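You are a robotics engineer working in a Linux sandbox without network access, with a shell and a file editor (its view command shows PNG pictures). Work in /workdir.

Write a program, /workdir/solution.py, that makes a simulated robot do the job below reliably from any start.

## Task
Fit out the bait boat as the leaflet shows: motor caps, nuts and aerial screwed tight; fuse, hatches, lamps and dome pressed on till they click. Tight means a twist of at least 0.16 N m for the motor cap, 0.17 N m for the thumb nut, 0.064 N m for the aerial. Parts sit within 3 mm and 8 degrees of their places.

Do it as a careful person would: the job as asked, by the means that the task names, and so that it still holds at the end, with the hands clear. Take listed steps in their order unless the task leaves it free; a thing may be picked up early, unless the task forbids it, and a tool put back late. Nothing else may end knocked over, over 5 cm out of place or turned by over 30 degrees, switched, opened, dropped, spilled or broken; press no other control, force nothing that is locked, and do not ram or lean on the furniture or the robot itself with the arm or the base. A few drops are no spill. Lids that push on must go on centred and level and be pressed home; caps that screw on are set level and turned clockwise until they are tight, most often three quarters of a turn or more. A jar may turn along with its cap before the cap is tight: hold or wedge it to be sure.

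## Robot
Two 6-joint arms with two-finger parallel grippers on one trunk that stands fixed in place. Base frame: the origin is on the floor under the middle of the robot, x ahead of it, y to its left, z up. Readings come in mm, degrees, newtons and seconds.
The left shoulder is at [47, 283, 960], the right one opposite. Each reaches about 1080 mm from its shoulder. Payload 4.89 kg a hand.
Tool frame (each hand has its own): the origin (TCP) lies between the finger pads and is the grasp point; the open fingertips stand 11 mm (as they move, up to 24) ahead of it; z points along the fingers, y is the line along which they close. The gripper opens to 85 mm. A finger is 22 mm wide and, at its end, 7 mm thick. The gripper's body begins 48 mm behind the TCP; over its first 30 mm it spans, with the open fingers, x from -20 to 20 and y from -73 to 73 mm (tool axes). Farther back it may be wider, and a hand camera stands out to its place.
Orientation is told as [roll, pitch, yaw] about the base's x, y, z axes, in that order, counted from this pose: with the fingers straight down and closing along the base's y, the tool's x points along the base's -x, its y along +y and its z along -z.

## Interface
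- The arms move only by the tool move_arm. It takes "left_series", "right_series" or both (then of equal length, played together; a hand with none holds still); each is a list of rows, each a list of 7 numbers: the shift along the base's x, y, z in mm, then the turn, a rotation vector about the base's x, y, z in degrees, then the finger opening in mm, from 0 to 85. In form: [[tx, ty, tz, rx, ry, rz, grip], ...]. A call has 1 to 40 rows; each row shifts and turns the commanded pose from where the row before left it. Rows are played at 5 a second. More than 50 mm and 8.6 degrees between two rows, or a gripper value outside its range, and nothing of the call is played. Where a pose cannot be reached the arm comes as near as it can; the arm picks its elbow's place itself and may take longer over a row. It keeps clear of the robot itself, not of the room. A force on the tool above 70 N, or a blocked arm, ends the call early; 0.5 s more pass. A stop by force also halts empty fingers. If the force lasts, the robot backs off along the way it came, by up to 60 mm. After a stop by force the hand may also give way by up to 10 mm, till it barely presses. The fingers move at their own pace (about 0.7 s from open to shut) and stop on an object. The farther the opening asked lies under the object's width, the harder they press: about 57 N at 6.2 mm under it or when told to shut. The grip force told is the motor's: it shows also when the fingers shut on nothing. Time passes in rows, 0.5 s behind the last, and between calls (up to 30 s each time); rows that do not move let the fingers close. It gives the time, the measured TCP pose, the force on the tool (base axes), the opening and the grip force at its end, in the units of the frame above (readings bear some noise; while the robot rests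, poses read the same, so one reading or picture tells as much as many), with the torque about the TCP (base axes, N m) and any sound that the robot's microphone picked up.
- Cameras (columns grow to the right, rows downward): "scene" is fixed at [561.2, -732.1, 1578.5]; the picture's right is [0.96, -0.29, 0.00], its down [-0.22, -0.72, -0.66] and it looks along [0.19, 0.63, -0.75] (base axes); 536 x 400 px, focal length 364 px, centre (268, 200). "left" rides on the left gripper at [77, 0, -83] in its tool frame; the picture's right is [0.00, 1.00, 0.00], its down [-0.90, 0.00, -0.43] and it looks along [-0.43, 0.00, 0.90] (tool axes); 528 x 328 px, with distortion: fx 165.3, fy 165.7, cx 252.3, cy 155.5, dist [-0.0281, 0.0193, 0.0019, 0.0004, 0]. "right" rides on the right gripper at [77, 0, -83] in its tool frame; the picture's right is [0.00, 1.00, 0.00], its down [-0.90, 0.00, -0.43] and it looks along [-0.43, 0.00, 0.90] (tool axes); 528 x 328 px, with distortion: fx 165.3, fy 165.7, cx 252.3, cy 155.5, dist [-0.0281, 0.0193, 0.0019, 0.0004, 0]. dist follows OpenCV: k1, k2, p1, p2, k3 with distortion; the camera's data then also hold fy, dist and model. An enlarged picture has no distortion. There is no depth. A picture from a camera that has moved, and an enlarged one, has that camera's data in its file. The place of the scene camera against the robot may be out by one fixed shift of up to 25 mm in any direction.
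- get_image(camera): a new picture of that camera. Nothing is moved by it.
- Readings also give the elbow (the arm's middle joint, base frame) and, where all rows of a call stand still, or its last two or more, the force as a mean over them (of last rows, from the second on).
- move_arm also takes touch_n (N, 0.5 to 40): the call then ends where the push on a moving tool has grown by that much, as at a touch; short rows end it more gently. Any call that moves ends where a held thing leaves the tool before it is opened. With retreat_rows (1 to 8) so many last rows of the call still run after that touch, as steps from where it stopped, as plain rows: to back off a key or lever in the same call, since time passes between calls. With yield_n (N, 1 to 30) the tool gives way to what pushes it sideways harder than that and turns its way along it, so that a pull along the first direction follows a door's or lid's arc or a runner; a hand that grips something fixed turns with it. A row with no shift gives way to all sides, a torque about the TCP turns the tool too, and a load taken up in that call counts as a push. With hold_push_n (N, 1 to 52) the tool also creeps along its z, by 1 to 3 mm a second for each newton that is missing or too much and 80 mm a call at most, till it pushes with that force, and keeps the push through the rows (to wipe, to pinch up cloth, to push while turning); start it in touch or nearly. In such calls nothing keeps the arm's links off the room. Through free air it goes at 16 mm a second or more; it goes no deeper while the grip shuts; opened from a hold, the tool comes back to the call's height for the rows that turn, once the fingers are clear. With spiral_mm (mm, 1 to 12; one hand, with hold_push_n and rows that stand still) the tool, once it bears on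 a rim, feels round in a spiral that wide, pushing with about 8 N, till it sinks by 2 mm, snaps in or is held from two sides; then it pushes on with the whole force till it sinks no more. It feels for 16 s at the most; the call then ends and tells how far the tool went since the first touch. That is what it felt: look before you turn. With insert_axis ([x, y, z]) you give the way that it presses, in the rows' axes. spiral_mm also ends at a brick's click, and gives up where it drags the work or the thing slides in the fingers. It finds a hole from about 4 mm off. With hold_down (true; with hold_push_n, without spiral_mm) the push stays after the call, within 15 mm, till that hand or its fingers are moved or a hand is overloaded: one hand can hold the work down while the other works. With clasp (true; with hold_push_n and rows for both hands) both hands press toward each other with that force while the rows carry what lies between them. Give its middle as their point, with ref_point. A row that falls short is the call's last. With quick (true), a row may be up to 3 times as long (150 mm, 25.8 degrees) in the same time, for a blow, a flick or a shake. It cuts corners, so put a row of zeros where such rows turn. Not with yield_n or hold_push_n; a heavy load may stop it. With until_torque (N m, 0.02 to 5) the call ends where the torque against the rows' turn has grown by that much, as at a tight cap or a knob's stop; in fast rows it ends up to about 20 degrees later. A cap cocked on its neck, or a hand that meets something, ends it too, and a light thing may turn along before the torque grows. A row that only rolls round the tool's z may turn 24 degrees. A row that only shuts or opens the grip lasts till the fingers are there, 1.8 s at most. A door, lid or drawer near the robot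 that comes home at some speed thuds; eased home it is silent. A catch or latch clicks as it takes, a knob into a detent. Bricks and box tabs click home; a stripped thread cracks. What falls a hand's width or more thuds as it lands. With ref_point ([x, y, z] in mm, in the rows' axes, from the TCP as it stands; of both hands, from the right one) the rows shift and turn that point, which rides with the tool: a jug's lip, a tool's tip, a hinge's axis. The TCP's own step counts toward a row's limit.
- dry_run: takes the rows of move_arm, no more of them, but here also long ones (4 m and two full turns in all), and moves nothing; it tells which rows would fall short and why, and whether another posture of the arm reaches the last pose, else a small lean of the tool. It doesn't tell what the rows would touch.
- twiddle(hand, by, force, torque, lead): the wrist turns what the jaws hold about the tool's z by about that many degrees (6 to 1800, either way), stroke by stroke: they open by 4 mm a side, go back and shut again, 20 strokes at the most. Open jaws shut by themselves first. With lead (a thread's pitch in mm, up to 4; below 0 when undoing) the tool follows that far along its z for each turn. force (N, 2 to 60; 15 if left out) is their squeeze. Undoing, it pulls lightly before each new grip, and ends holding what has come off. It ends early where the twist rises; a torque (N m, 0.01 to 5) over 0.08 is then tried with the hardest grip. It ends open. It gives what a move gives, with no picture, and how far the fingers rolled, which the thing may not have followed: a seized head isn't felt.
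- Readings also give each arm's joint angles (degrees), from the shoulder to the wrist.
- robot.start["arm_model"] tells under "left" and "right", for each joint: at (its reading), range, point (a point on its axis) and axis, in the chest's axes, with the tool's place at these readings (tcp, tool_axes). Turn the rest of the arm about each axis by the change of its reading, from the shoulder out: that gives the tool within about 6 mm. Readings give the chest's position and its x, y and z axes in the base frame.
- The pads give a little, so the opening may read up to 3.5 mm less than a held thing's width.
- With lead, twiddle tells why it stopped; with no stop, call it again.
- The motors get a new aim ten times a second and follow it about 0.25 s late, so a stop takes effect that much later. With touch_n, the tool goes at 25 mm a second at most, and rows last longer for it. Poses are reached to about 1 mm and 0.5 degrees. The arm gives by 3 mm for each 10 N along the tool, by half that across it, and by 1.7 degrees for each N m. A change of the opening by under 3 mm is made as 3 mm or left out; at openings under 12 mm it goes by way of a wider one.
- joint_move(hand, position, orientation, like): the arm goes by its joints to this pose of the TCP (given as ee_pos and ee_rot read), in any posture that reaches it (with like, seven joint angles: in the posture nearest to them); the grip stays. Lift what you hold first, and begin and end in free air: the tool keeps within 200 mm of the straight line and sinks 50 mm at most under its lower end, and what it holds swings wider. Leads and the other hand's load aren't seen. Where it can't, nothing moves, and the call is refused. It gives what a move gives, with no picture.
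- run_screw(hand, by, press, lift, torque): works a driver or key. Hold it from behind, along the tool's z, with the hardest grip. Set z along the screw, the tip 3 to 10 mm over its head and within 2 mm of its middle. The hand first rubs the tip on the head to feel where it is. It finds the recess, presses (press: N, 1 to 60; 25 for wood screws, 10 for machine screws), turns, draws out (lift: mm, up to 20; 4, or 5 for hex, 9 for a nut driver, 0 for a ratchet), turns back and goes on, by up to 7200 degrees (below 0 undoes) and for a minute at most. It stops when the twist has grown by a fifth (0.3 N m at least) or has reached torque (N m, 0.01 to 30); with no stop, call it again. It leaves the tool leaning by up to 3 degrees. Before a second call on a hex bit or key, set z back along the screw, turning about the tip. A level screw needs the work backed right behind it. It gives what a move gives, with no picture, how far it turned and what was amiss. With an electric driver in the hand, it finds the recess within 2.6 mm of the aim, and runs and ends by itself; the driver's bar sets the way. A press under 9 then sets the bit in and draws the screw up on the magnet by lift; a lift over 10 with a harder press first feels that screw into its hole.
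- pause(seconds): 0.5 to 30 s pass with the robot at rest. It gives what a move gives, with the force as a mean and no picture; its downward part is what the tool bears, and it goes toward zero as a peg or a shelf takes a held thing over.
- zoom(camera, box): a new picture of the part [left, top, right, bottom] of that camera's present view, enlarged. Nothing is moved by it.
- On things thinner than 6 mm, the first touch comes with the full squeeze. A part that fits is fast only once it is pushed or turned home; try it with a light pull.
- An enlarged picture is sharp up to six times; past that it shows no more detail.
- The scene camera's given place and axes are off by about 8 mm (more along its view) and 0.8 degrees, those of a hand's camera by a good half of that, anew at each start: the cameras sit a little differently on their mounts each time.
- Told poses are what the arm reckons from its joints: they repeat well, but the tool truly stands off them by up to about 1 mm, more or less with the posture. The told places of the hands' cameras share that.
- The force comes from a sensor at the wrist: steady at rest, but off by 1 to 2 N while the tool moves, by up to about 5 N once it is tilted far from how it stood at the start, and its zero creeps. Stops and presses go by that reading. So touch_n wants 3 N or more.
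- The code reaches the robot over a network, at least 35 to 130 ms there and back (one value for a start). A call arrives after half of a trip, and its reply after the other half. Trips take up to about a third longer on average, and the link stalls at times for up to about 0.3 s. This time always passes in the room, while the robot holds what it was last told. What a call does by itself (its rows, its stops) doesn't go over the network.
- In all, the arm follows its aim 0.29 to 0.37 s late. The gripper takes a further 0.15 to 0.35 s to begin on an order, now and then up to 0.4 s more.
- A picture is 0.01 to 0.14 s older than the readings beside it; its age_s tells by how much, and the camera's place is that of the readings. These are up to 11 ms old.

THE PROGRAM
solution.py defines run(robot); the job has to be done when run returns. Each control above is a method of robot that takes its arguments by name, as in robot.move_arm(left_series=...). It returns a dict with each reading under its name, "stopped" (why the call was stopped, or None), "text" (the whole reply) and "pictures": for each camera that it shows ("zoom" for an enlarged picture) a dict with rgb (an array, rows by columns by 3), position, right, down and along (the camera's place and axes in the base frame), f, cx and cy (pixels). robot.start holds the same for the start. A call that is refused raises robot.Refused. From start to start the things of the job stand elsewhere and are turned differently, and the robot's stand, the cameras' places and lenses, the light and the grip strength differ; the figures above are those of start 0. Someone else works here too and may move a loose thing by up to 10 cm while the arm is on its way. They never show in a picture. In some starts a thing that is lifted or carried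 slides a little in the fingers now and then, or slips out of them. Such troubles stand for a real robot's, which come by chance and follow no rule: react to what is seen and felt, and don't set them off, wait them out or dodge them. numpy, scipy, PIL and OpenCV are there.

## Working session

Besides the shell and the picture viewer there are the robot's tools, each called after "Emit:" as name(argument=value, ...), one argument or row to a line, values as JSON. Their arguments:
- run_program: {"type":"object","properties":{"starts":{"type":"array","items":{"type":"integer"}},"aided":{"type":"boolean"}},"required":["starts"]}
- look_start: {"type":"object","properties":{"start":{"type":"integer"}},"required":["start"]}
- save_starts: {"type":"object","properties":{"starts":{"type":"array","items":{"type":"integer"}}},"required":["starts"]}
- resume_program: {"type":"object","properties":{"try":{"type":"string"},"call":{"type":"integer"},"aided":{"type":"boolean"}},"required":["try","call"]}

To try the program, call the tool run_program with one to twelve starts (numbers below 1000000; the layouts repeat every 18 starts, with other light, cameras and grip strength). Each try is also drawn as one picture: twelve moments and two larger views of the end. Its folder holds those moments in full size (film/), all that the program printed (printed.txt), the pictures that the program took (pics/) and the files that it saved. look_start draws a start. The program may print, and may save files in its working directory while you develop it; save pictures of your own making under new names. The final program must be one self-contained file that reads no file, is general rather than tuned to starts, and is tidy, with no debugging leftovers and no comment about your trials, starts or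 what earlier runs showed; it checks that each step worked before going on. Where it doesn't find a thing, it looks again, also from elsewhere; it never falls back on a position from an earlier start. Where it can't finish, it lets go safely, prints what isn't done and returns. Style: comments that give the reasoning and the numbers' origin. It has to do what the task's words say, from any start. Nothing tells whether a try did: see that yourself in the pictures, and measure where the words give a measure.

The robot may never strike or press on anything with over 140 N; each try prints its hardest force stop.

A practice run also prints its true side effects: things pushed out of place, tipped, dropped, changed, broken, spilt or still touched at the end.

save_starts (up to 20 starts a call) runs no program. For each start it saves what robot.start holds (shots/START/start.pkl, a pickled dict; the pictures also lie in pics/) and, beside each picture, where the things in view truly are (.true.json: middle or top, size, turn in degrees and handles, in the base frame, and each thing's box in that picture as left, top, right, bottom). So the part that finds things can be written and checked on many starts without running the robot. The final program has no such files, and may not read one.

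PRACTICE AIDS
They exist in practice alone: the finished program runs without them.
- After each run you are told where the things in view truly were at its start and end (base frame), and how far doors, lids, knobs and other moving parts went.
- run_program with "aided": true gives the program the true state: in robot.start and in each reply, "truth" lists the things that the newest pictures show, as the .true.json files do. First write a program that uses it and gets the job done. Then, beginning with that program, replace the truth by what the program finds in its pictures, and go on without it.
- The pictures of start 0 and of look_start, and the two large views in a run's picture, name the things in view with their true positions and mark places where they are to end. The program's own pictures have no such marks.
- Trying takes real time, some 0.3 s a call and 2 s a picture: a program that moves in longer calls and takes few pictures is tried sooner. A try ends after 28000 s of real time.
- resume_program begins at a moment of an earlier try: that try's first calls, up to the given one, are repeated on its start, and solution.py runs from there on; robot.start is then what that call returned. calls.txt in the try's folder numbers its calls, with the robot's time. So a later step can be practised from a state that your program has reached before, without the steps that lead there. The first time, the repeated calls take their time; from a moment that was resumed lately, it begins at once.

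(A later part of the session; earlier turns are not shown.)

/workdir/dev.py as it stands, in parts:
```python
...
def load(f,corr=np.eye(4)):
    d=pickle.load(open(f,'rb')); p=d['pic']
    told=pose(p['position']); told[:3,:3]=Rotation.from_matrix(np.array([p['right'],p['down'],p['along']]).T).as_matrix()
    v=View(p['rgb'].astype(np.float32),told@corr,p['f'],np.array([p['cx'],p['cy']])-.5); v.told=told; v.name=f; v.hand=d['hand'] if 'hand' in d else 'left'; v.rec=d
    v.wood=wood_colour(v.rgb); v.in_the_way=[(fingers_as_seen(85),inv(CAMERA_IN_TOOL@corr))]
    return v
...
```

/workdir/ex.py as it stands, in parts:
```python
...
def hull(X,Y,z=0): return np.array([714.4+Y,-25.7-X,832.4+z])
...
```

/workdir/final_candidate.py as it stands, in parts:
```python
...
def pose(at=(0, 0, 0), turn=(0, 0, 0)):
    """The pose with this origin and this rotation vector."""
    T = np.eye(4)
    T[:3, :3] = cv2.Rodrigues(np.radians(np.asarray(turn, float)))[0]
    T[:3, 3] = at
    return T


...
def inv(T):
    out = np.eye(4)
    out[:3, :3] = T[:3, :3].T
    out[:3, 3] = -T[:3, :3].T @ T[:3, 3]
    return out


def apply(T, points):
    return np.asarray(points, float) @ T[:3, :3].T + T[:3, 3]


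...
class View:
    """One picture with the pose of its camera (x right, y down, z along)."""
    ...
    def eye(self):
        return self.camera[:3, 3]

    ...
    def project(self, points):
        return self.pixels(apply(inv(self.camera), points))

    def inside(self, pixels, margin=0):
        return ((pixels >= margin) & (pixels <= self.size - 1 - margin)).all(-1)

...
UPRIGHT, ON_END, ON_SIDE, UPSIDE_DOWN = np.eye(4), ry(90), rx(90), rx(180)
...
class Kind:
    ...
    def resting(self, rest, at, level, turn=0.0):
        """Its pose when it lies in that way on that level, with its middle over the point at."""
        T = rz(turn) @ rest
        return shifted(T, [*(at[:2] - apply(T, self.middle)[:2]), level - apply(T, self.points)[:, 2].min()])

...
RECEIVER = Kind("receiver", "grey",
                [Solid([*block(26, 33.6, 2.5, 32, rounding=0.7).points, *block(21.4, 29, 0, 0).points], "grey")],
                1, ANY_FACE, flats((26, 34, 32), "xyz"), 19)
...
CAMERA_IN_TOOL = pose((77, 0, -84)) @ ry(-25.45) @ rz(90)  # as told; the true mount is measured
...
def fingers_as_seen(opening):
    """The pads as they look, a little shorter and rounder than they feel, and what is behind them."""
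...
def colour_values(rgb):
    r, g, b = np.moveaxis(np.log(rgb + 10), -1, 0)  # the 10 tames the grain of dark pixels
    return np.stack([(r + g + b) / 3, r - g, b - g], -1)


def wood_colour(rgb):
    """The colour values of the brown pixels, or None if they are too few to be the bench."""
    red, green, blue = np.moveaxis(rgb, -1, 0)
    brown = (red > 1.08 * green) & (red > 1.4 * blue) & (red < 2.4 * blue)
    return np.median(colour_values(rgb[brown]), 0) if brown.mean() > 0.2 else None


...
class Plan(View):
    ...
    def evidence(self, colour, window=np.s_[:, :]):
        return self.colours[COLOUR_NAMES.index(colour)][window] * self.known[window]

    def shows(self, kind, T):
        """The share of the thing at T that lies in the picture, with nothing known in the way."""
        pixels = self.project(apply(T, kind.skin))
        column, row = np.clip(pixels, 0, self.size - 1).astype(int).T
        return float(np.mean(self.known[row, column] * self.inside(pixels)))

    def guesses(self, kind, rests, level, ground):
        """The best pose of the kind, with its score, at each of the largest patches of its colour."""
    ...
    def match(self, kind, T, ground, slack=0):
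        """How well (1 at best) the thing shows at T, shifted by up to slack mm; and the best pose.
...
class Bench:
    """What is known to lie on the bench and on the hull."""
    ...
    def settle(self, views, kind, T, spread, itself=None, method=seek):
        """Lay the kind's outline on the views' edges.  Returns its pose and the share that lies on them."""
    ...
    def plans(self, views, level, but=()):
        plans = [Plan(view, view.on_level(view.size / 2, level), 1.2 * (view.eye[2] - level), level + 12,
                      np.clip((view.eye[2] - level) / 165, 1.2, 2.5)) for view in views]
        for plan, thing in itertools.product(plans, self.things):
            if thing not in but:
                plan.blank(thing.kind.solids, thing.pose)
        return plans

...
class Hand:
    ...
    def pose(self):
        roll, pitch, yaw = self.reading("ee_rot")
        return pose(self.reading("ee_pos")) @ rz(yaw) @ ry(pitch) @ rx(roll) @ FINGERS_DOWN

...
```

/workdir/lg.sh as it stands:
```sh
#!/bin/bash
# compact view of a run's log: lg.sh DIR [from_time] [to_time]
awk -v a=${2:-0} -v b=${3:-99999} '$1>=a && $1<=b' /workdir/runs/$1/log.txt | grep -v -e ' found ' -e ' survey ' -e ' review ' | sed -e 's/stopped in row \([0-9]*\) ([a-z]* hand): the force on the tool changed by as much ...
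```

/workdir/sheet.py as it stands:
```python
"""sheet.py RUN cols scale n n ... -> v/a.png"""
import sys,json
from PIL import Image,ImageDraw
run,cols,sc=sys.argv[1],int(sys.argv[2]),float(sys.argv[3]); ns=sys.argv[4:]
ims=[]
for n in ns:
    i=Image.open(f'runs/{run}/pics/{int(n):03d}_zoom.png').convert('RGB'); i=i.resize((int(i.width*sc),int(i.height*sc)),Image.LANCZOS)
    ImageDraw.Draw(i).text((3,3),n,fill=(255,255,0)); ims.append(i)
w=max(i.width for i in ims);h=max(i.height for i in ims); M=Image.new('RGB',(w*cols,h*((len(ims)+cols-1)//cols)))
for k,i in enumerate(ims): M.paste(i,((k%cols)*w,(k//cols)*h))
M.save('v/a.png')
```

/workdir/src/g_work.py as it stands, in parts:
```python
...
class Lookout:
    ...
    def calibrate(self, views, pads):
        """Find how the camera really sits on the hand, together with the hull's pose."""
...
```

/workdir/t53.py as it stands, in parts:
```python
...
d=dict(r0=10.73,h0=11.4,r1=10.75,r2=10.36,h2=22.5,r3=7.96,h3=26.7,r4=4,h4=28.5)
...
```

View /workdir/v/a.png

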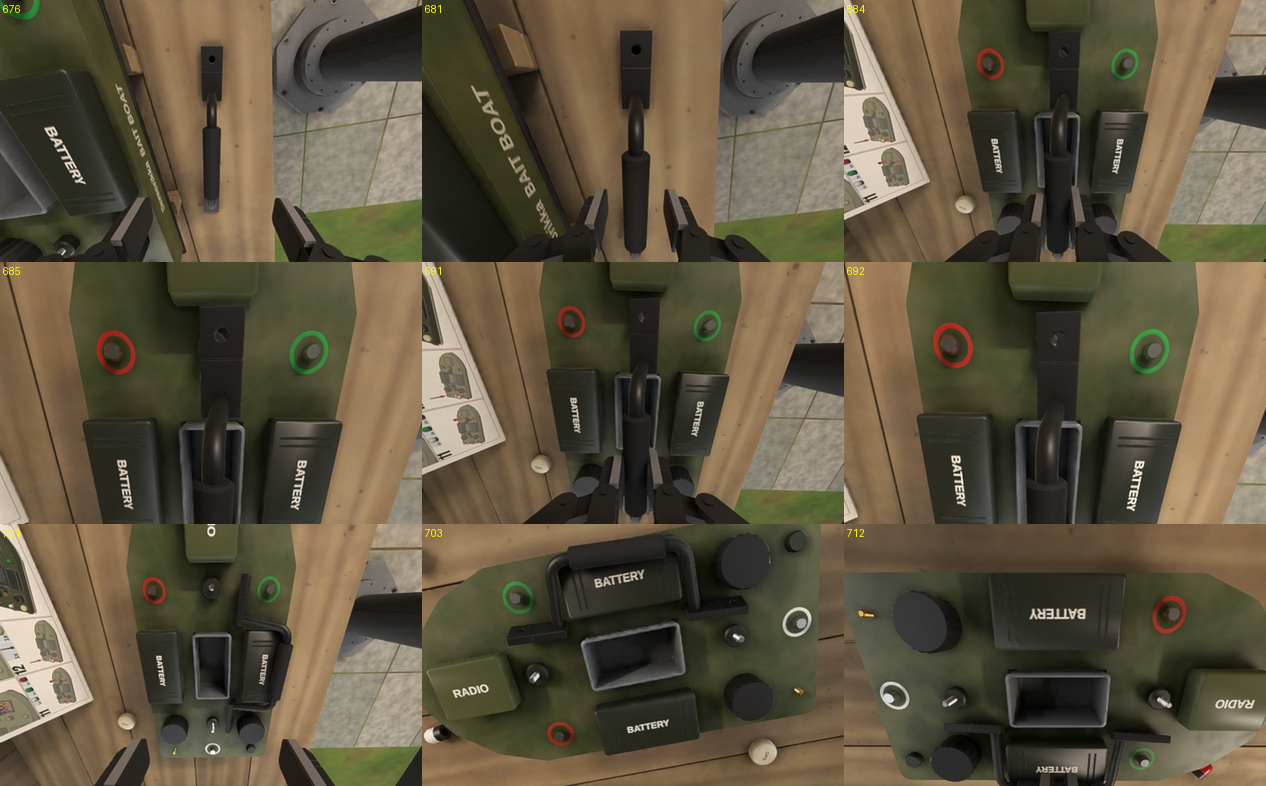

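```bash
cd /workdir && for d in runs/01[3-9]_* runs/020_*; do if grep -q "MOVE handle" $d/log.txt 2>/dev/null; then echo "== $d"; W=150 ./lg.sh $(basename $d) | awk '/MOVE handle/{f=1} /MOVE thumb|MOVE white/{f=0} f' | grep -E "load|touched|nudged|on seat|TROUBLE|spiral" | cut -c1-130; fi; done 2>/dev/null | head -120
```

```text
== runs/013_start3
 109.1 load [0.67 0.38 -0.03 -0.28 0.25 0.36] 0.91 [v015][v016]
 113.7 touched [0.27 0.48 0.24] [0.16 0.23 -0.2 ] entry 20.0 [0.2 0.1 1.3] True 
 117.7 on seat handle [0.02 0.71 -0.02] [0.04 -0.48 0.1 ] 0.93 
== runs/016_start14
 725.3 load [-0.05 0.53 0.25 0.03 -0.14 0.28] 0.88 [v068][v069]
 730.5 touched [-0.36 -0.25 -0.55] [0.2 0.25 0.44] entry 20.0 [-0.2 -0.4 1.7] True 
 735.0 on seat handle [-0.3 -0.21 0.18] [-0.43 -0.3 0.49] 0.89 
== runs/016_start15
 695.0 load [-0.2 0.82 -0.04 0.82 0.05 -0.29] 0.82 [v063][v064]
 699.1 touched [1.02 -1.32 17.44] [0.43 0.38 -0.21] entry 20.0 [-0.2 -2.9 -1.7] True 
 700.9 nudged [0.92 -2.42 15.74] [-0.2 -8.4 12.1] 
 704.3 load [-1.55 0.74 0.29 0.61 -1.37 -0.2 ] 0.85 [v065][v066]
 709.5 touched [-0.28 0.21 -1.18] [-0.06 -0.13 -0.22] entry 20.0 [-0.9 -0.6 1.4] True 
 713.6 on seat handle [-0.04 -0.34 -0.25] [-0.04 -0.43 -0.27] 0.82 
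== runs/016_start16
 796.2 load [-0.26 -0.51 0.09 0.46 -0.21 -0.12] 0.89 [v072][v073]
 801.4 touched [-0.01 -0.39 -0.45] [-0.31 -0.19 -0.23] entry 20.0 [-0.1 -0.4 1.5] True 
 805.9 on seat handle [0.07 -0.81 -0.65] [-0.11 0.14 -0.39] 0.93 
== runs/016_start17
 770.6 load [-0.35 -0.68 0.47 0.13 -0.68 -0.17] 0.91 [v068][v069]
 776.3 touched [0.15 0. -0.86] [0.41 -0.07 0.15] entry 20.0 [0.1 -0.2 1.5] True 
 781.0 on seat handle [0.15 0.07 -0.34] [0.48 -0.09 0.01] 0.93 
== runs/017_start33
 793.1 load [0.58 -1.03 0.35 -0.04 0.4 -0.18] 0.84 [v070][v071]
 798.5 touched [0.53 0.05 -0.76] [0.35 0.09 -0.08] entry 20.0 [0.1 1. 1.8] True 
 803.0 on seat handle [0.22 0.17 -0.62] [-0.09 0.12 -0.17] 0.94 
== runs/017_start35
 704.6 load [0.11 0.29 0.27 0.2 0.19 0.15] 0.91 [v068][v069]
 709.6 touched [0.11 0.95 -0.53] [-0.18 -0.21 0.21] entry 20.0 [-0.8 0. 0.4] True 
 713.9 on seat handle [0.44 -0.17 -0.72] [0.43 -0.33 0.17] 0.9 
== runs/017_start44
 790.1 load [1.39 -0.58 0.43 -0.18 0.61 -0.02] 0.83 [v071][v072]
 795.2 touched [0.64 0.11 -0.57] [0.33 0.23 -0.26] entry 20.0 [0.4 -0.1 1.4] True 
 799.6 on seat handle [0.26 0.33 0.07] [0.34 0.01 -0.24] 0.88 
== runs/017_start54
 722.7 load [-0.98 -0.78 0.18 0.56 -0.92 -0.55] 0.86 [v066][v067]
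 727.8 touched [0.08 0.33 -0.38] [-0.59 -0.35 0.18] entry 20.0 [1.2 -0.7 0.9] True 
 732.2 on seat handle [-0.05 -0.11 -0.46] [-0.47 0.13 -0.25] 0.87 
== runs/019_start144
 795.7 load [1.65 -0.56 0.35 -0.56 0.66 0.25] 0.87 [v066][v067]
 801.1 touched [-0.13 -0.3 -0.32] [0.45 0.3 0.18] entry 20.0 [0.4 0. 2.4] True 
 805.6 on seat handle [-0.1 0.42 0.28] [0.29 -0.2 0.49] 0.87 
== runs/019_start46
 752.6 load [-0.09 0.36 -0.19 0.24 0.34 -0.07] 0.87 [v066][v067]
 757.9 touched [-0.26 -0.47 -1.03] [-0.09 -0.1 -0.05] entry 20.0 [-0.8 -0.6 0.8] True 
 762.3 on seat handle [-0.05 -0.22 -0.17] [-0.49 -0.17 -0.06] 0.89 
== runs/019_start47
 802.9 load [0.67 -0.25 0.04 -0.98 0.28 0.7 ] 0.82 [v070][v071]
 802.9 load [0.36 0.17 1.3 -2.35 0.91 0.11] 0.94 
 808.4 touched [0.51 -0.34 -0.46] [0.01 -0.03 -0.19] entry 20.0 [0.1 -1.4 0.9] True 
 813.1 on seat handle [0.53 0.56 -0.38] [0.32 0.01 -0.01] 0.95 
== runs/020_start38
 706.4 load [-0.21 0.11 0.53 0.32 -0.36 -0.01] 0.91 [v069][v070]
 711.5 touched [0.03 0.02 -0.42] [-0.07 -0.35 0.05] entry 20.0 [-0.4 0.1 1.2] True 
 716.0 on seat handle [0.23 -0.05 -0.69] [0.14 -0. 0.08] 0.95 
== runs/020_start39
 710.9 load [0.48 -1.21 0.53 -0.12 0.36 -0.25] 0.87 [v071][v072]
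 716.1 touched [0.71 0.07 -0.6 ] [0.32 -0.05 0.05] entry 20.0 [-0.8 1. 0.8] True 
 720.9 on seat handle [0.79 0.27 -0.09] [0.35 -0.11 -0.13] 0.89 
== runs/020_start42
 765.9 load [0.51 0.75 0.31 0.89 0.1 -0.33] 0.88 [v077][v078]
 770.0 touched [0.93 -0.37 17.71] [0.26 0.08 -0.08] entry 20.0 [-0.7 0.1 0.2] True 
 771.9 nudged [1.13 -2.07 15.21] [-1.1 -8. 12.6] 
 775.4 load [-0.98 0.58 0.48 0.73 -0.87 -0.31] 0.91 [v079][v080]
 780.5 touched [-0.23 0.69 -1.23] [-0.54 -0.22 0.39] entry 20.0 [-0.9 -0.5 1. ] True 
 785.1 on seat handle [0.21 -0.15 0.48] [-0.59 -0.26 0.18] 0.89 
== runs/020_start45
 728.2 load [0.63 -0.82 0.34 0.27 0.49 -0.26] 0.87 [v071][v072]
 733.7 touched [0.11 -0.22 -0.69] [0.41 -0.15 -0.05] entry 20.0 [-0.5 -0.6 -0.5] True 
 738.5 on seat handle [0.32 0.2 -0.51] [0.23 -0.05 -0.21] 0.94 
```

```bash
cd /workdir && python3 - <<'EOF'
import glob,json,os
for f in sorted(glob.glob('/workdir/runs/021_start1801/pics/*_zoom.json'),key=lambda f:int(os.path.basename(f).split('_')[0])):
    n=int(os.path.basename(f).split('_')[0]); d=json.load(open(f))
    if 300<n: print(n,[round(v) for v in d['position']],round(d['f']),end=' | ')
EOF
```

```text
303 [718, -484, 916] 333 | 308 [719, -485, 851] 217 | 311 [713, -112, 987] 217 | 312 [713, -112, 987] 314 | 318 [716, -113, 1058] 365 | 336 [533, -154, 950] 294 | 341 [531, -154, 885] 217 | 344 [715, 53, 1001] 217 | 345 [715, 53, 1001] 276 | 351 [720, 54, 1054] 323 | 353 [504, -36, 969] 214 | 359 [505, -34, 905] 217 | 362 [714, 54, 1051] 217 | 363 [714, 54, 1051] 297 | 369 [718, 49, 1046] 217 | 370 [718, 49, 1046] 292 | 380 [714, 37, 1127] 238 | 382 [647, -58, 1180] 412 | 390 [659, -23, 1067] 288 | 392 [767, 64, 1106] 288 | 394 [640, -9, 1106] 288 | 396 [766, -82, 1107] 288 | 399 [489, -181, 1067] 288 | 401 [466, 21, 1015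] 288 | 403 [338, -51, 1014] 288 | 405 [467, -125, 1014] 288 | 408 [942, -199, 1066] 288 | 410 [490, -494, 1067] 288 | 412 [637, -640, 1015] 288 | 414 [509, -712, 1014] 288 | 416 [637, -785, 1015] 288 | 420 [945, -491, 1066] 288 | 422 [911, -623, 972] 288 | 424 [868, -730, 982] 288 | 426 [865, -793, 972] 288 | 428 [490, 136, 1066] 288 | 431 [470, 248, 1014] 288 | 433 [342, 174, 1014] 288 | 435 [468, 101, 1014] 288 | 437 [857, 138, 1070] 288 | 440 [490, 447, 1066] 288 | 443 [471, 498, 1014] 288 | 445 [343, 426, 1013] 288 | 447 [473, 353, 1014] 288 | 449 [943, 448, 1067] 288 | 452 [774, -24, 1067] 288 | 455 [772, 46, 1106] 288 | 457 [644, -27, 1106] 288 | 459 [771, -101, 1106] 288 | 461 [490, 138, 1066] 288 | 463 [469, 251, 1014] 288 | 465 [341, 178, 1014] 288 | 468 [468, 104, 1014] 288 | 471 [944, 139, 1067] 288 | 473 [489, 449, 1067] 288 | 475 [467, 500, 1015] 288 | 477 [340, 425, 1014] 288 | 479 [470, 352, 1014] 288 | 482 [945, 449, 1067] 288 | 484 [489, -180, 1066] 288 | 486 [470, 24, 1015] 288 | 488 [344, -49, 1015] 288 | 490 [469, -124, 1015] 288 | 494 [830, -184, 1067] 288 | 496 [871, 52, 1021] 288 | 498 [753, -4, 1014] 288 | 500 [861, -42, 1026] 288 | 503 [490, -492, 1067] 288 | 505 [664, -677, 1014] 288 | 507 [536, -750, 1014] 288 | 510 [662, -825, 1014] 288 | 513 [944, -492, 1066] 288 | 515 [896, -655, 982] 288 | 517 [866, -730, 982] 288 | 519 [863, -792, 972] 288 | 522 [746, 25, 1066] 288 | 524 [689, 42, 1106] 288 | 526 [687, -104, 1107] 288 | 528 [814, -31, 1106] 288 | 530 [433, 79, 1014] 288 | 532 [433, -69, 1015] 288 | 534 [560, 3, 1015] 288 | 537 [737, -106, 1061] 213 | 542 [737, -98, 997] 217 | 545 [715, 54, 1051] 217 | 546 [715, 54, 1051] 297 | 552 [714, 53, 1117] 233 | 554 [965, -208, 918] 473 | 561 [733, 4, 1000] 217 | 562 [733, 4, 1000] 516 | 568 [735,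 5, 1082] 494 | 630 [484, 16, 922] 472 | 637 [695, -51, 1000] 217 | 638 [695, -50, 1000] 513 | 646 [696, -52, 1081] 494 | 706 [654, -444, 954] 461 | 713 [591, 111, 898] 217 | 714 [591, 111, 898] 409 | 722 [669, 132, 1034] 466 | 731 [742, -365, 935] 444 | 738 [636, -102, 1008] 217 | 739 [636, -102, 1008] 660 | 746 [489, -124, 923] 491 | 754 [597, -339, 886] 217 | 755 [597, -339, 886] 552 | 760 [579, -249, 941] 449 | 767 [784, -143, 1006] 217 | 768 [784, -143, 1006] 652 | 775 [607, -418, 960] 306 | 784 [523, -393, 1067] 288 | 786 [648, -273, 984] 288 | 788 [521, -346, 984] 288 | 790 [646, -419, 984] 288 | 792 [600, -354, 954] 277 | 797 [600, -354, 882] 217 | 801 [657, 146, 912] 217 | 802 [657, 145, 913] 212 | 808 [721, 105, 1068] 348 | 811 [715, 145, 1078] 375 | 837 [949, -54, 915] 428 | 844 [504, 195, 880] 217 | 845 [504, 195, 880] 448 | 850 [501, 173, 920] 429 | 857 [680, 76, 972] 217 | 858 [680, 76, 971] 448 | 
```

```bash
cd /workdir && python3 sheet.py 021_start1801 3 0.8 362 363 369 370 380 382 524 537 542 545 546 552
```

```text
(no output)
```

View /workdir/v/a.png

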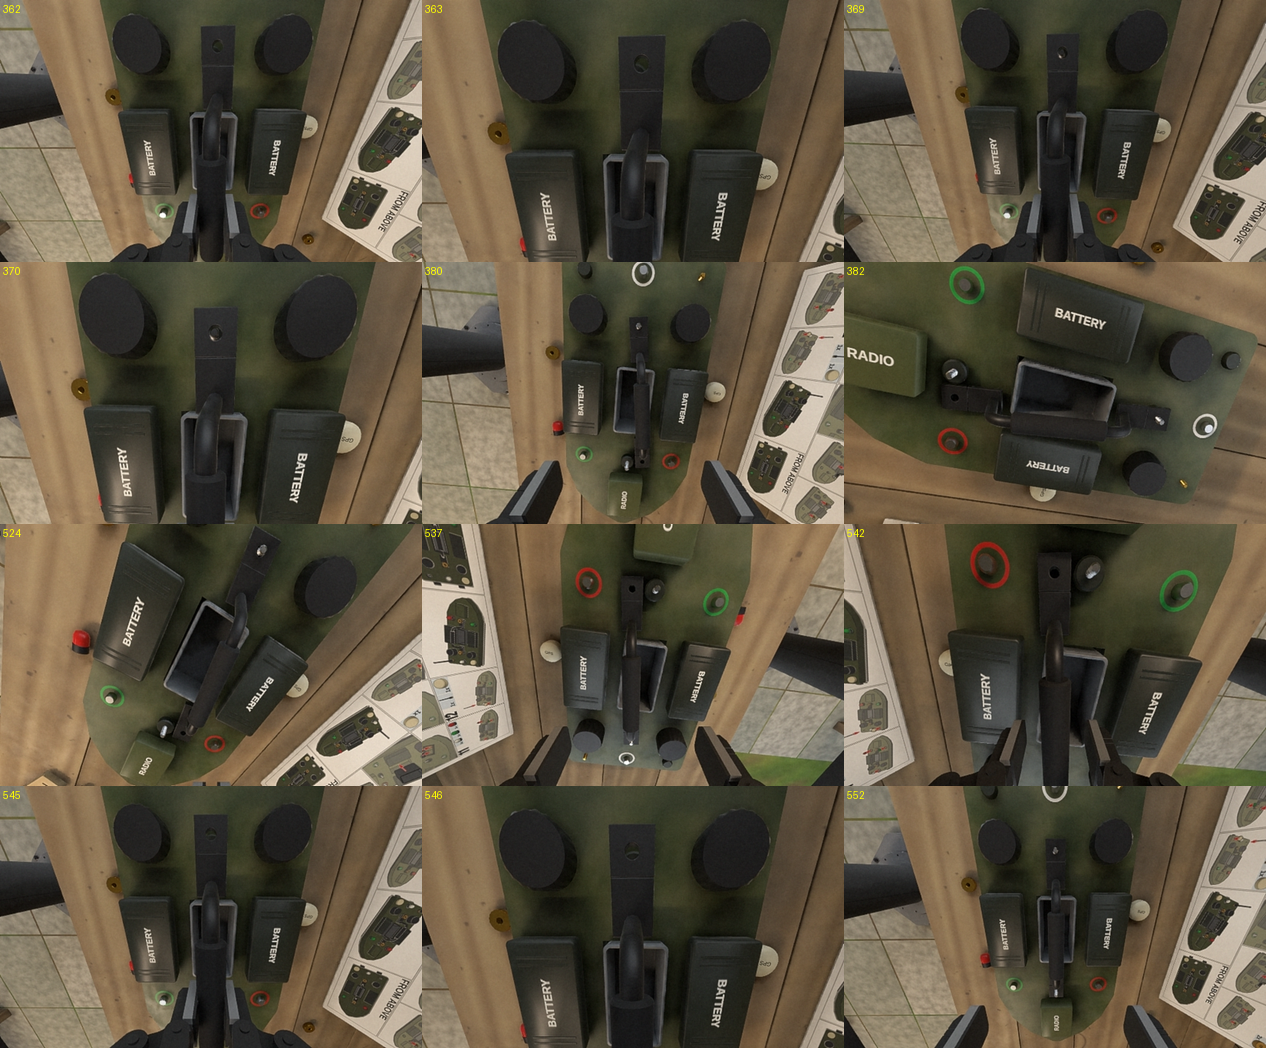

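```bash
cd /workdir && python3 - <<'EOF'
import glob,json,os
import numpy as np
for f in sorted(glob.glob('/workdir/runs/021_start5412/pics/*_zoom.json'),key=lambda f:int(os.path.basename(f).split('_')[0])):
    n=int(os.path.basename(f).split('_')[0]); d=json.load(open(f))
    p=np.array(d['position']); a=np.array(d['along']); t=p+a*(756-p[2])/a[2]
    if n<640 and np.hypot(t[0]-525,t[1]+525)<170 or 255<n<285 or 560<n<640 : print(n,p.round().astype(int).tolist(),round(d['f']),end=' | ')
EOF
```

```text
45 [485, -448, 1065] 288 | 256 [713, -24, 905] 217 | 257 [713, -24, 905] 436 | 264 [771, 26, 1065] 288 | 268 [795, 160, 1101] 288 | 270 [693, 133, 1077] 288 | 272 [741, 69, 1078] 288 | 274 [487, -135, 1066] 288 | 277 [487, 150, 992] 288 | 279 [361, 76, 992] 288 | 281 [488, 2, 991] 288 | 283 [941, -134, 1065] 288 | 292 [488, -444, 1065] 288 | 442 [489, -446, 1065] 288 | 561 [402, 39, 991] 288 | 563 [402, -108, 991] 288 | 566 [914, -184, 1065] 288 | 568 [517, -395, 1065] 288 | 570 [552, -525, 946] 439 | 577 [864, -274, 815] 217 | 578 [864, -274, 815] 403 | 583 [787, -151, 932] 447 | 587 [772, 24, 1066] 288 | 590 [911, -79, 991] 288 | 592 [784, -153, 992] 288 | 594 [912, -225, 991] 288 | 596 [867, -178, 946] 439 | 604 [503, -255, 814] 217 | 605 [503, -255, 814] 399 | 610 [625, -179, 932] 447 | 617 [714, -50, 987] 217 | 618 [714, -50, 987] 476 | 624 [715, -50, 1057] 469 | 626 [752, -373, 915] 338 | 631 [753, -370, 850] 217 | 634 [715, -65, 986] 217 | 635 [715, -65, 986] 326 | 
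```

```bash
cd /workdir && python3 sheet.py 021_start5412 3 0.8 36 45 292 442 568 570 583 596 610; python3 - <<'EOF'
import glob,json,os
import numpy as np
for f in sorted(glob.glob('/workdir/runs/021_start5412/pics/*_zoom.json'),key=lambda f:int(os.path.basename(f).split('_')[0])):
    n=int(os.path.basename(f).split('_')[0]); d=json.load(open(f))
    if n<66: print(n,np.round(d['position']).astype(int).tolist(),round(d['f']),end=' | ')
EOF
```

```text
6 [743, 97, 1198] 288 | 8 [560, 368, 1147] 288 | 9 [560, 368, 1147] 393 | 12 [684, 159, 1169] 288 | 14 [645, 23, 1185] 288 | 17 [672, -50, 1178] 288 | 20 [856, 369, 1148] 288 | 24 [570, -304, 1149] 288 | 25 [570, -304, 1149] 393 | 28 [694, -96, 1171] 288 | 30 [655, 41, 1187] 288 | 33 [682, 113, 1180] 288 | 36 [897, -314, 1150] 288 | 39 [486, -138, 1066] 288 | 42 [940, -138, 1065] 288 | 45 [485, -448, 1065] 288 | 48 [941, -447, 1066] 288 | 50 [486, 182, 1066] 288 | 53 [827, 182, 1066] 288 | 57 [486, 496, 1066] 288 | 60 [942, 493, 1066] 288 | 63 [485, 275, 958] 420 | 
```

View /workdir/v/a.png

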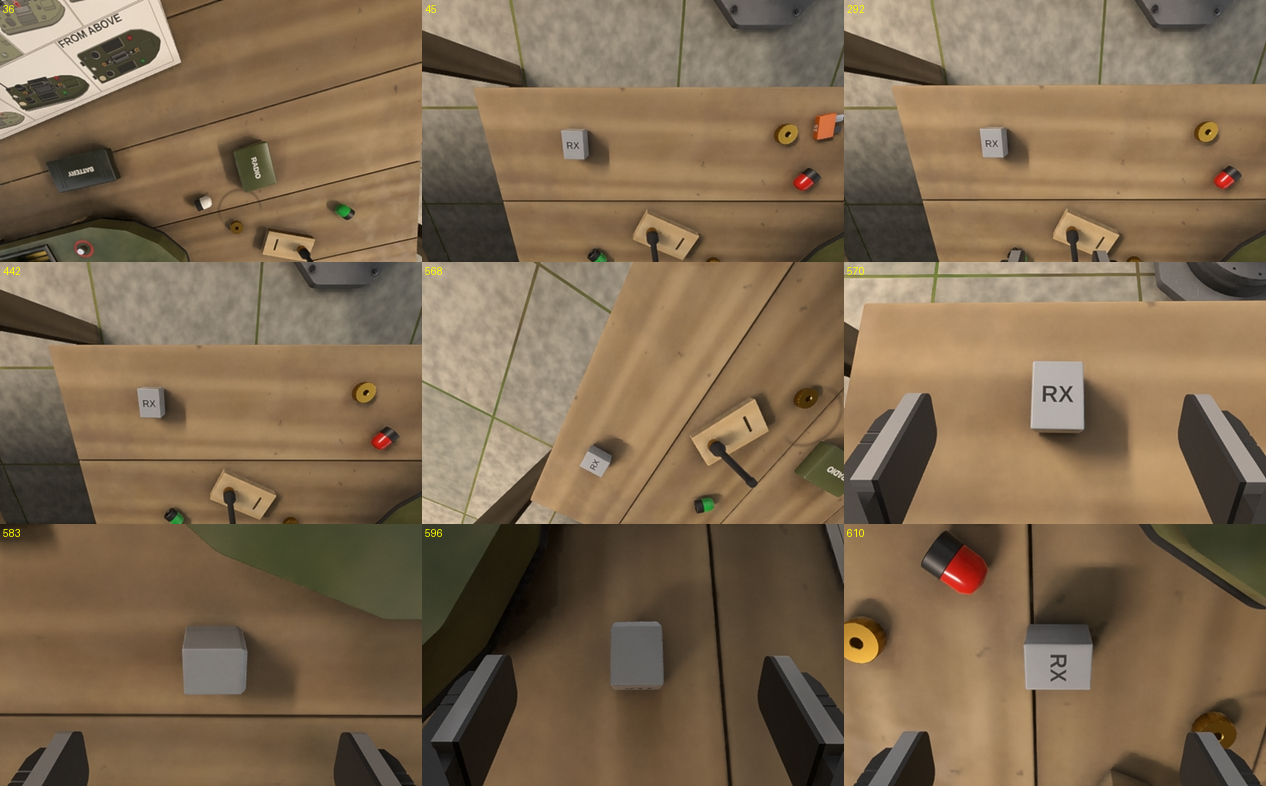

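```bash
cd /workdir && cat > pv.py <<'EOF'
exec(open('/workdir/dev.py').read())
import json
def pview(run,n,mount=np.eye(4),opening=85,wood=None):
    b=f'/workdir/runs/{run}/pics/{n:03d}_zoom'; d=json.load(open(b+'.json')); rgb=np.array(Image.open(b+'.png').convert('RGB')).astype(np.float32)
    v=View(rgb,None,d['f'],np.array([d['cx'],d['cy']])-.5); v.told=pose(d['position']); v.told[:3,:3]=Rotation.from_matrix(np.c_[d['right'],d['down'],d['along']]).as_matrix()
    v.tool=v.told@inv(CAMERA_IN_TOOL); v.opening=opening; w=wood_colour(rgb); v.wood=wood if w is None else w
    v.camera=v.told@mount; v.in_the_way=[(fingers_as_seen(opening),inv(v.camera)@v.tool)]
    return v
def calib(run,ns,pads,hull):
    class H: pass
    lk=Lookout.__new__(Lookout); lk.bench=Bench(hull); h=Hand.__new__(Hand); h.name='right'; h.load=None; lk.hand=h
    vs=[pview(run,n) for n in ns]; lk.calibrate(vs,pview(run,pads)); return lk.bench,h.mount,vs
EOF
cat > t68.py <<'EOF'
exec(open('/workdir/pv.py').read())
run='021_start5412'
B,mount,vs=calib(run,[24,28,30,33,36],25,pose((715,25,832),(0,0,-90)))
pickle.dump((B.hull.pose,mount),open('c5412.pkl','wb'))
T=RECEIVER.resting(UPRIGHT,np.array([525,-525]),B.level,89)
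ims=[]
for n in (24,45,292,442,568):
    v=pview(run,n,mount); p=B.plans([v],B.level)[0]
    print(n,'wood',v.wood,'match',p.match(RECEIVER,T,'wood',8)[0],'shows',p.shows(RECEIVER,T),'settle',B.settle([v],RECEIVER,T,(4,4,0,0,0,8),method=fit)[1])
    px=v.project(apply(T,(8,8,32))).astype(int)
    if v.inside(px): print('   colour',colour_values(v.rgb[px[1],px[0]])-v.wood)
    for s,G in p.guesses(RECEIVER,[UPRIGHT],B.level,'wood'): print('   ',round(s,2),apply(G,RECEIVER.middle).round())
    ims.append(np.hstack([p.rgb,np.repeat((p.evidence('grey')[...,None]+1)*127,3,2)]))
Image.fromarray(np.vstack([cv2.resize(i,(700,350)) for i in ims[1::3]]).clip(0,255).astype(np.uint8)).save('v/a.png')
EOF
python3 t68.py
```

```text
calibrated right 0 0.96 [-0.73 -1.21 -3.73  0.13 -0.48 -0.05  1.07 -0.56  1.06 -0.  ] [-0.6  -0.47 -2.99  0.27 -0.49 -0.06  1.09 -0.5   0.59 -0.  ]
24 wood [ 4.84  0.21 -0.3 ] match 0.8033709526062012 shows 1.0 settle 1.0
   colour [ 0.43 -0.16  0.27]
    0.53 [450. -41. 757.]
    0.46 [ 447. -116.  757.]
    0.46 [ 447. -126.  757.]
    0.45 [ 447. -205.  757.]
    0.4 [ 447. -429.  757.]
    0.44 [ 447. -320.  757.]
45 wood [ 4.79  0.21 -0.31] match 0.8576602339744568 shows 1.0 settle 1.0
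   colour [ 0.31 -0.17  0.28]
    0.5 [ 446. -252.  757.]
    0.52 [ 446. -242.  757.]
    0.49 [ 446. -283.  757.]
    0.48 [ 446. -315.  757.]
    0.46 [ 446. -349.  757.]
    0.44 [ 446. -443.  757.]
292 wood [ 4.87  0.21 -0.31] match 0.847905158996582 shows 1.0 settle 0.939393937587738
   colour [ 0.31 -0.17  0.28]
    0.5 [ 446. -249.  757.]
    0.51 [ 446. -250.  757.]
    0.5 [ 446. -280.  757.]
    0.48 [ 446. -312.  757.]
    0.47 [ 446. -345.  757.]
    0.44 [ 446. -444.  757.]
442 wood [ 4.79  0.21 -0.31] match 0.8514687418937683 shows 1.0 settle 0.9117646813392639
   colour [ 0.31 -0.17  0.28]
    0.51 [ 447. -249.  757.]
    0.52 [ 447. -250.  757.]
    0.49 [ 447. -280.  757.]
    0.47 [ 447. -312.  757.]
    0.46 [ 447. -347.  757.]
    0.44 [ 447. -444.  757.]
568 wood [ 4.84  0.21 -0.31] match 0.8555457592010498 shows 1.0 settle 1.0
   colour [ 0.35 -0.18  0.28]
    0.41 [ 446. -380.  757.]
    0.42 [ 446. -443.  757.]
    0.42 [ 446. -441.  757.]
    0.41 [ 446. -510.  757.]
    0.47 [ 444. -343.  757.]
    0.84 [ 525. -524.  757.]
```

```bash
cd /workdir && grep -v -E "^[0-9]+ [0-9.]+ s (move_arm|zoom|twiddle)$" runs/021_start7217/calls.txt | head; cat runs/021_start7217/printed.txt | head; ls runs/021_start7217/film; ls runs/021_start7217/pics | grep zoom.png | sed 's/_zoom.png//' | sed -n 14,44p | tr '\n' ' '; python3 sheet.py 021_start7217 4 0.6 $(ls runs/021_start7217/pics | grep zoom.png | sed 's/_zoom.png//' | sed -n 14,37p)
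```

```text
motor: the motor slipped out of the fingers
motor: the motor slipped out of the fingers
motor: the fingers didn't close on it as they should
motor: it isn't where it was seen
The boat is fitted out.
00_0s.png
01_51s.png
02_113s.png
03_182s.png
04_300s.png
05_424s.png
06_530s.png
07_736s.png
08_1011s.png
09_1312s.png
10_1457s.png
11_1640s.png
040 052 055 057 060 063 074 077 079 081 084 092 093 098 107 108 114 117 122 129 133 135 138 140 143 148 152 153 158 166 167 
```

View /workdir/v/a.png

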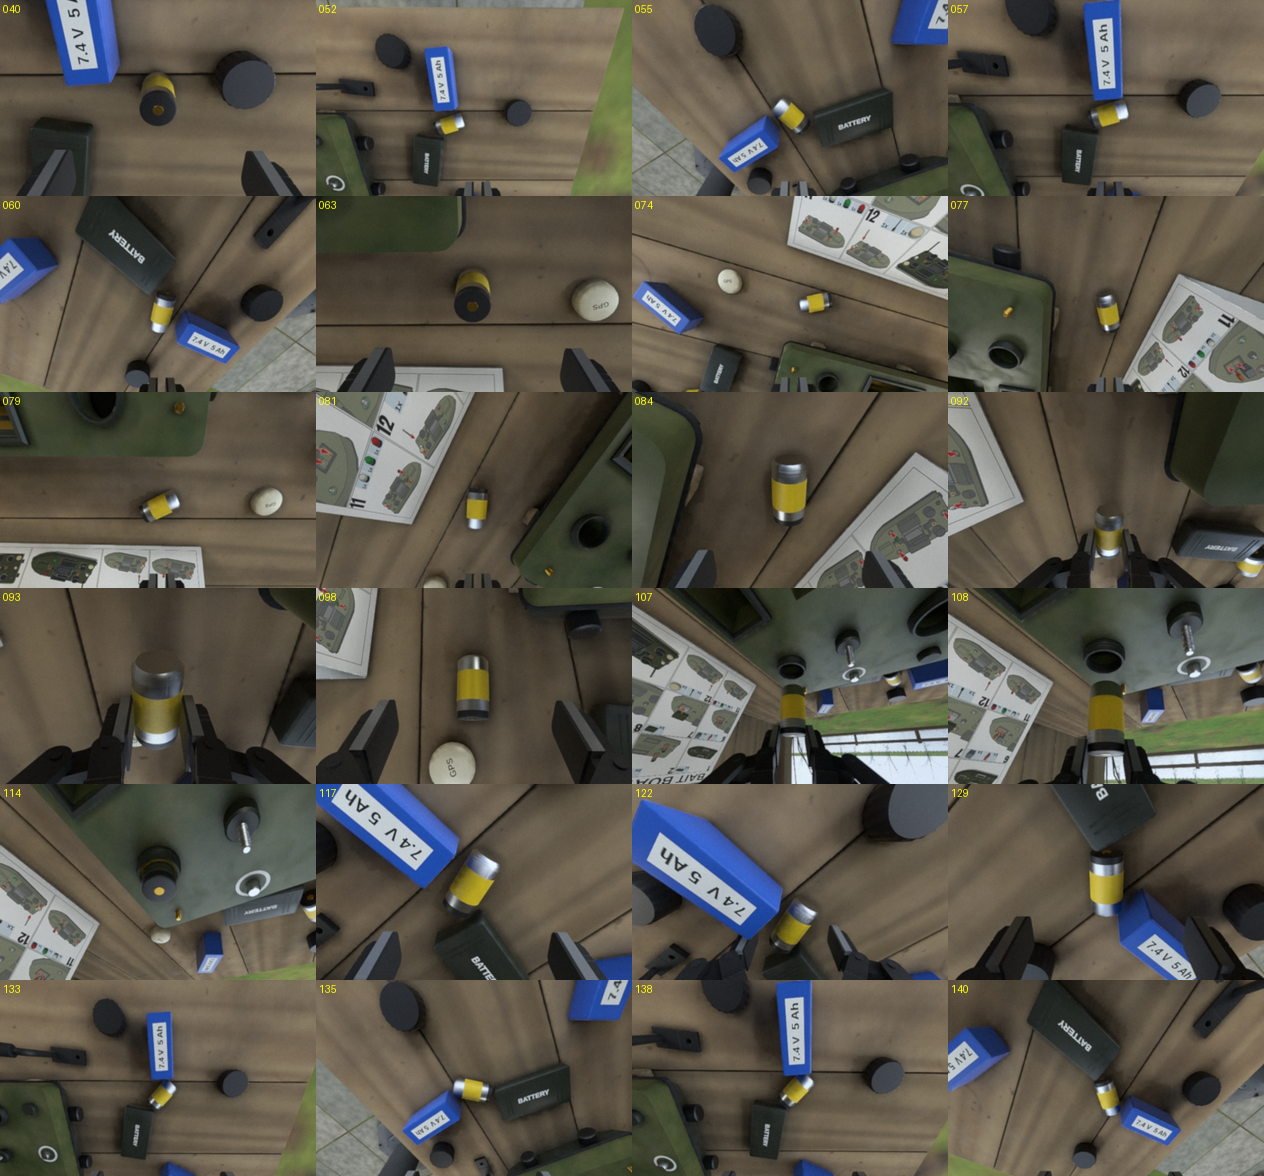

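```bash
cd /workdir && cat devhooks.py && grep -n "last_up\|\.forget(" src/*.py && grep -n -A32 "    def place(self" src/g_work.py && grep -n -B1 -A9 "def push(self" src/f_hand.py && sed -n 1,25p t63.py
```

```text
import pickle as _pickle, time as _time
np.set_printoptions(precision=2, suppress=True, linewidth=250)
_clock = [0.0, 0]
def dev_clock(reply):
    _clock[0] = reply.get("time", _clock[0])
def note(*a):
    with open("log.txt", "a") as f:
        print(f"{_clock[0]:6.1f}", *a, file=f)
def keep(hand, view):
    _clock[1] += 1
    png = cv2.imencode(".png", view.rgb.astype(np.uint8)[..., ::-1])[1].tobytes()
    bench = _fitter[0].bench if _fitter else None
    _pickle.dump(dict(png=png, f=view.f, centre=view.centre, told=view.told, tool=view.tool, opening=view.opening, wood=view.wood,
                      hand=hand.name, mount=hand.mount, load=hand.load and hand.load.name, held=hand.held, truth=hand.truth,
                      level=bench.level, extent=bench.extent, things=[(t.kind.name, t.pose, t.seat, t is _fitter[0].carried) for t in bench.things]),
                 open(f"v{_clock[1]:03d}.pkl", "wb"))
    note(f"   [v{_clock[1]:03d}]")
_fitter = []
BLIND = [625.0]
def dev_steps(robot, steps):
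    import inspect
    _fitter.append(inspect.currentframe().f_back.f_locals["fitter"])
    key = round(robot.start["left_ee_pos"][0], 1)
    note("key", key)
    if key in BLIND:
        plain = Bench.has_moved
        Bench.has_moved = lambda *a: note("verdict", plain(*a))
    pick = SUBSETS.get(key, SUBSETS.get(None))
    class Jump(list):
        def pop(self, _):
            order.pop(0)
            self[:] = steps[order[0]:] if order else []
    if pick is None:
        return steps
    order = list(pick)
    return Jump(steps[order[0]:])

src/d_find.py:185:        self.last_up = {}  # for each kind that was lost: which way was up in its own frame
src/d_find.py:199:        self.last_up[thing.kind] = (thing.pose if last_pose is None else last_pose)[2, :3]
src/d_find.py:258:                self.forget(thing)
src/d_find.py:321:        up = self.last_up.get(kind, kind.rests[0][2, :3])
src/g_work.py:271:            bench.forget(thing, hand.pose @ hand.held)
src/g_work.py:340:            self.bench.forget(thing)
src/g_work.py:489:                bench.forget(thing)
431:    def place(self, thing, seat):
432-        """Put the load on its seat, which is given in the hull's frame, and press on it if it clicks."""
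433-        hand, bench, kind = self.hand, self.bench, thing.kind
434-        # Caught on a post or a coaming it stands 2.5 mm too high at least; on a well's rim, far more.
435-        # Beside its thread it comes down too far.
436-        lowest, highest = kind.proud - 4 if kind.tight else -6, kind.proud + 2.5 if kind.proud else 6
437-        for attempt in range(3):
438-            entry = self.carry_over(bench.hull.pose @ seat, 22)
439-            if not bench.locate_hull(self.look_at_load(bench.hull.pose @ seat)):  # the hand may hide the deck
440-                self.locate_hull(self.views(HULL_VIEWS[:1]))
441-                self.carry_over(bench.hull.pose @ seat, 22)
442-            goal = bench.hull.pose @ seat @ inv(hand.held)
443-            if not Posture(hand.name, goal[None]).spare[0] > 0.5:
444-                raise Trouble("its seat is out of reach with this grip")
445-            hand.go(shifted(goal, (entry + 8) * UP), 8)
446-            hand.clicked = False
447-            hand.feel_down(goal, entry + 6, -8, 9)
448-            note("touched", (hand.pose - goal)[:3, 3], turn_between(goal, hand.pose), "entry", round(entry, 1),  #D
449-                 hand.reading("force"), bool(hand.reply["stopped"]))  #D
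450-            if hand.height_over(goal) > kind.proud + 1.5:  # a push lets it slide off a chamfer
451-                hand.push(14)
452-                note("nudged", (hand.pose - goal)[:3, 3], hand.reading("force"))  #D
453-                if attempt and hand.height_over(goal) > highest:  # a last resort, as it may drag the hull
454-                    hand.push(12, spiral_mm=3)
455-                    note("spiral", (hand.pose - goal)[:3, 3], hand.remarks)  #D
456-                hand.push(2)
457-            if lowest < hand.height_over(goal) <= highest:
458-                break
459-        else:
460-            if self.dropped and hand.height_over(goal) > 12:  # then it must have landed the other way up
461-                self.turn_over()
462-            raise Trouble("it doesn't go onto its seat")
463-        if kind.clicks and seat[0, 3] < TIPPING:  # a leaning hand also pushes sideways, and would shift the hull
116-
117:    def push(self, force, **options):
118-        """Press straight down with that force.  The arm gives twice as much along the tool as across it,
119-        so a leaning tool is driven partly along itself."""
120-        along = self.pose[:3, 2]
121-        axis = unit(along * -along[2] - UP)
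122-        self.play([self.aim] * 6, hold_push_n=force, insert_axis=list(map(float, axis)), **options)
123-
124-    def press_till_click(self, forces):
125-        """Press harder and harder till there is a click, then ease off gently."""
126-        for force in forces:
from dev import *
import time
run='019_start42'
V={n:rec(run,n) for n in range(46,68)}
for tr in []:
    B=rec(run,47).bench; B.last_up[HATCH]=UP; t0=time.time()
    d=B.search([V[tr[0]]],True); print(tr,'doubts',d,round(time.time()-t0,1))
    d=B.search([V[n] for n in tr],True,True); print(round(time.time()-t0,1))
    for t in B.loose(HATCH):
        P=Planner(B,t,pose(STEPS[7][1])); m=P.best('left')
        print(m and (round(m.cost,1),m.hand,m.to_seat,m.bite and (m.bite.width,m.bite.cost),m.pick[:3,2],m.pick[:3,1],m.target[2,:3],m.target[:3,3]),round(time.time()-t0,1))
import re
for run in sorted(os.path.dirname(f) for f in glob.glob('runs/01[3-9]_*/log.txt')):
    L=open(run+'/log.txt').read().splitlines(); last=None; looking=False
    for l in L:
        if 'looking for' in l and float(l.split()[0])>100: looking=l
        m=re.search(r'\[v(\d+)\]',l)
        if m and looking and not (run.endswith('42') and int(m.group(1))>45):
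            v=rec(run[5:],int(m.group(1))); print(run,m.group(1),looking); t0=time.time()
            print('    doubts',v.bench.search([v],True),round(time.time()-t0,1)); looking=False
```

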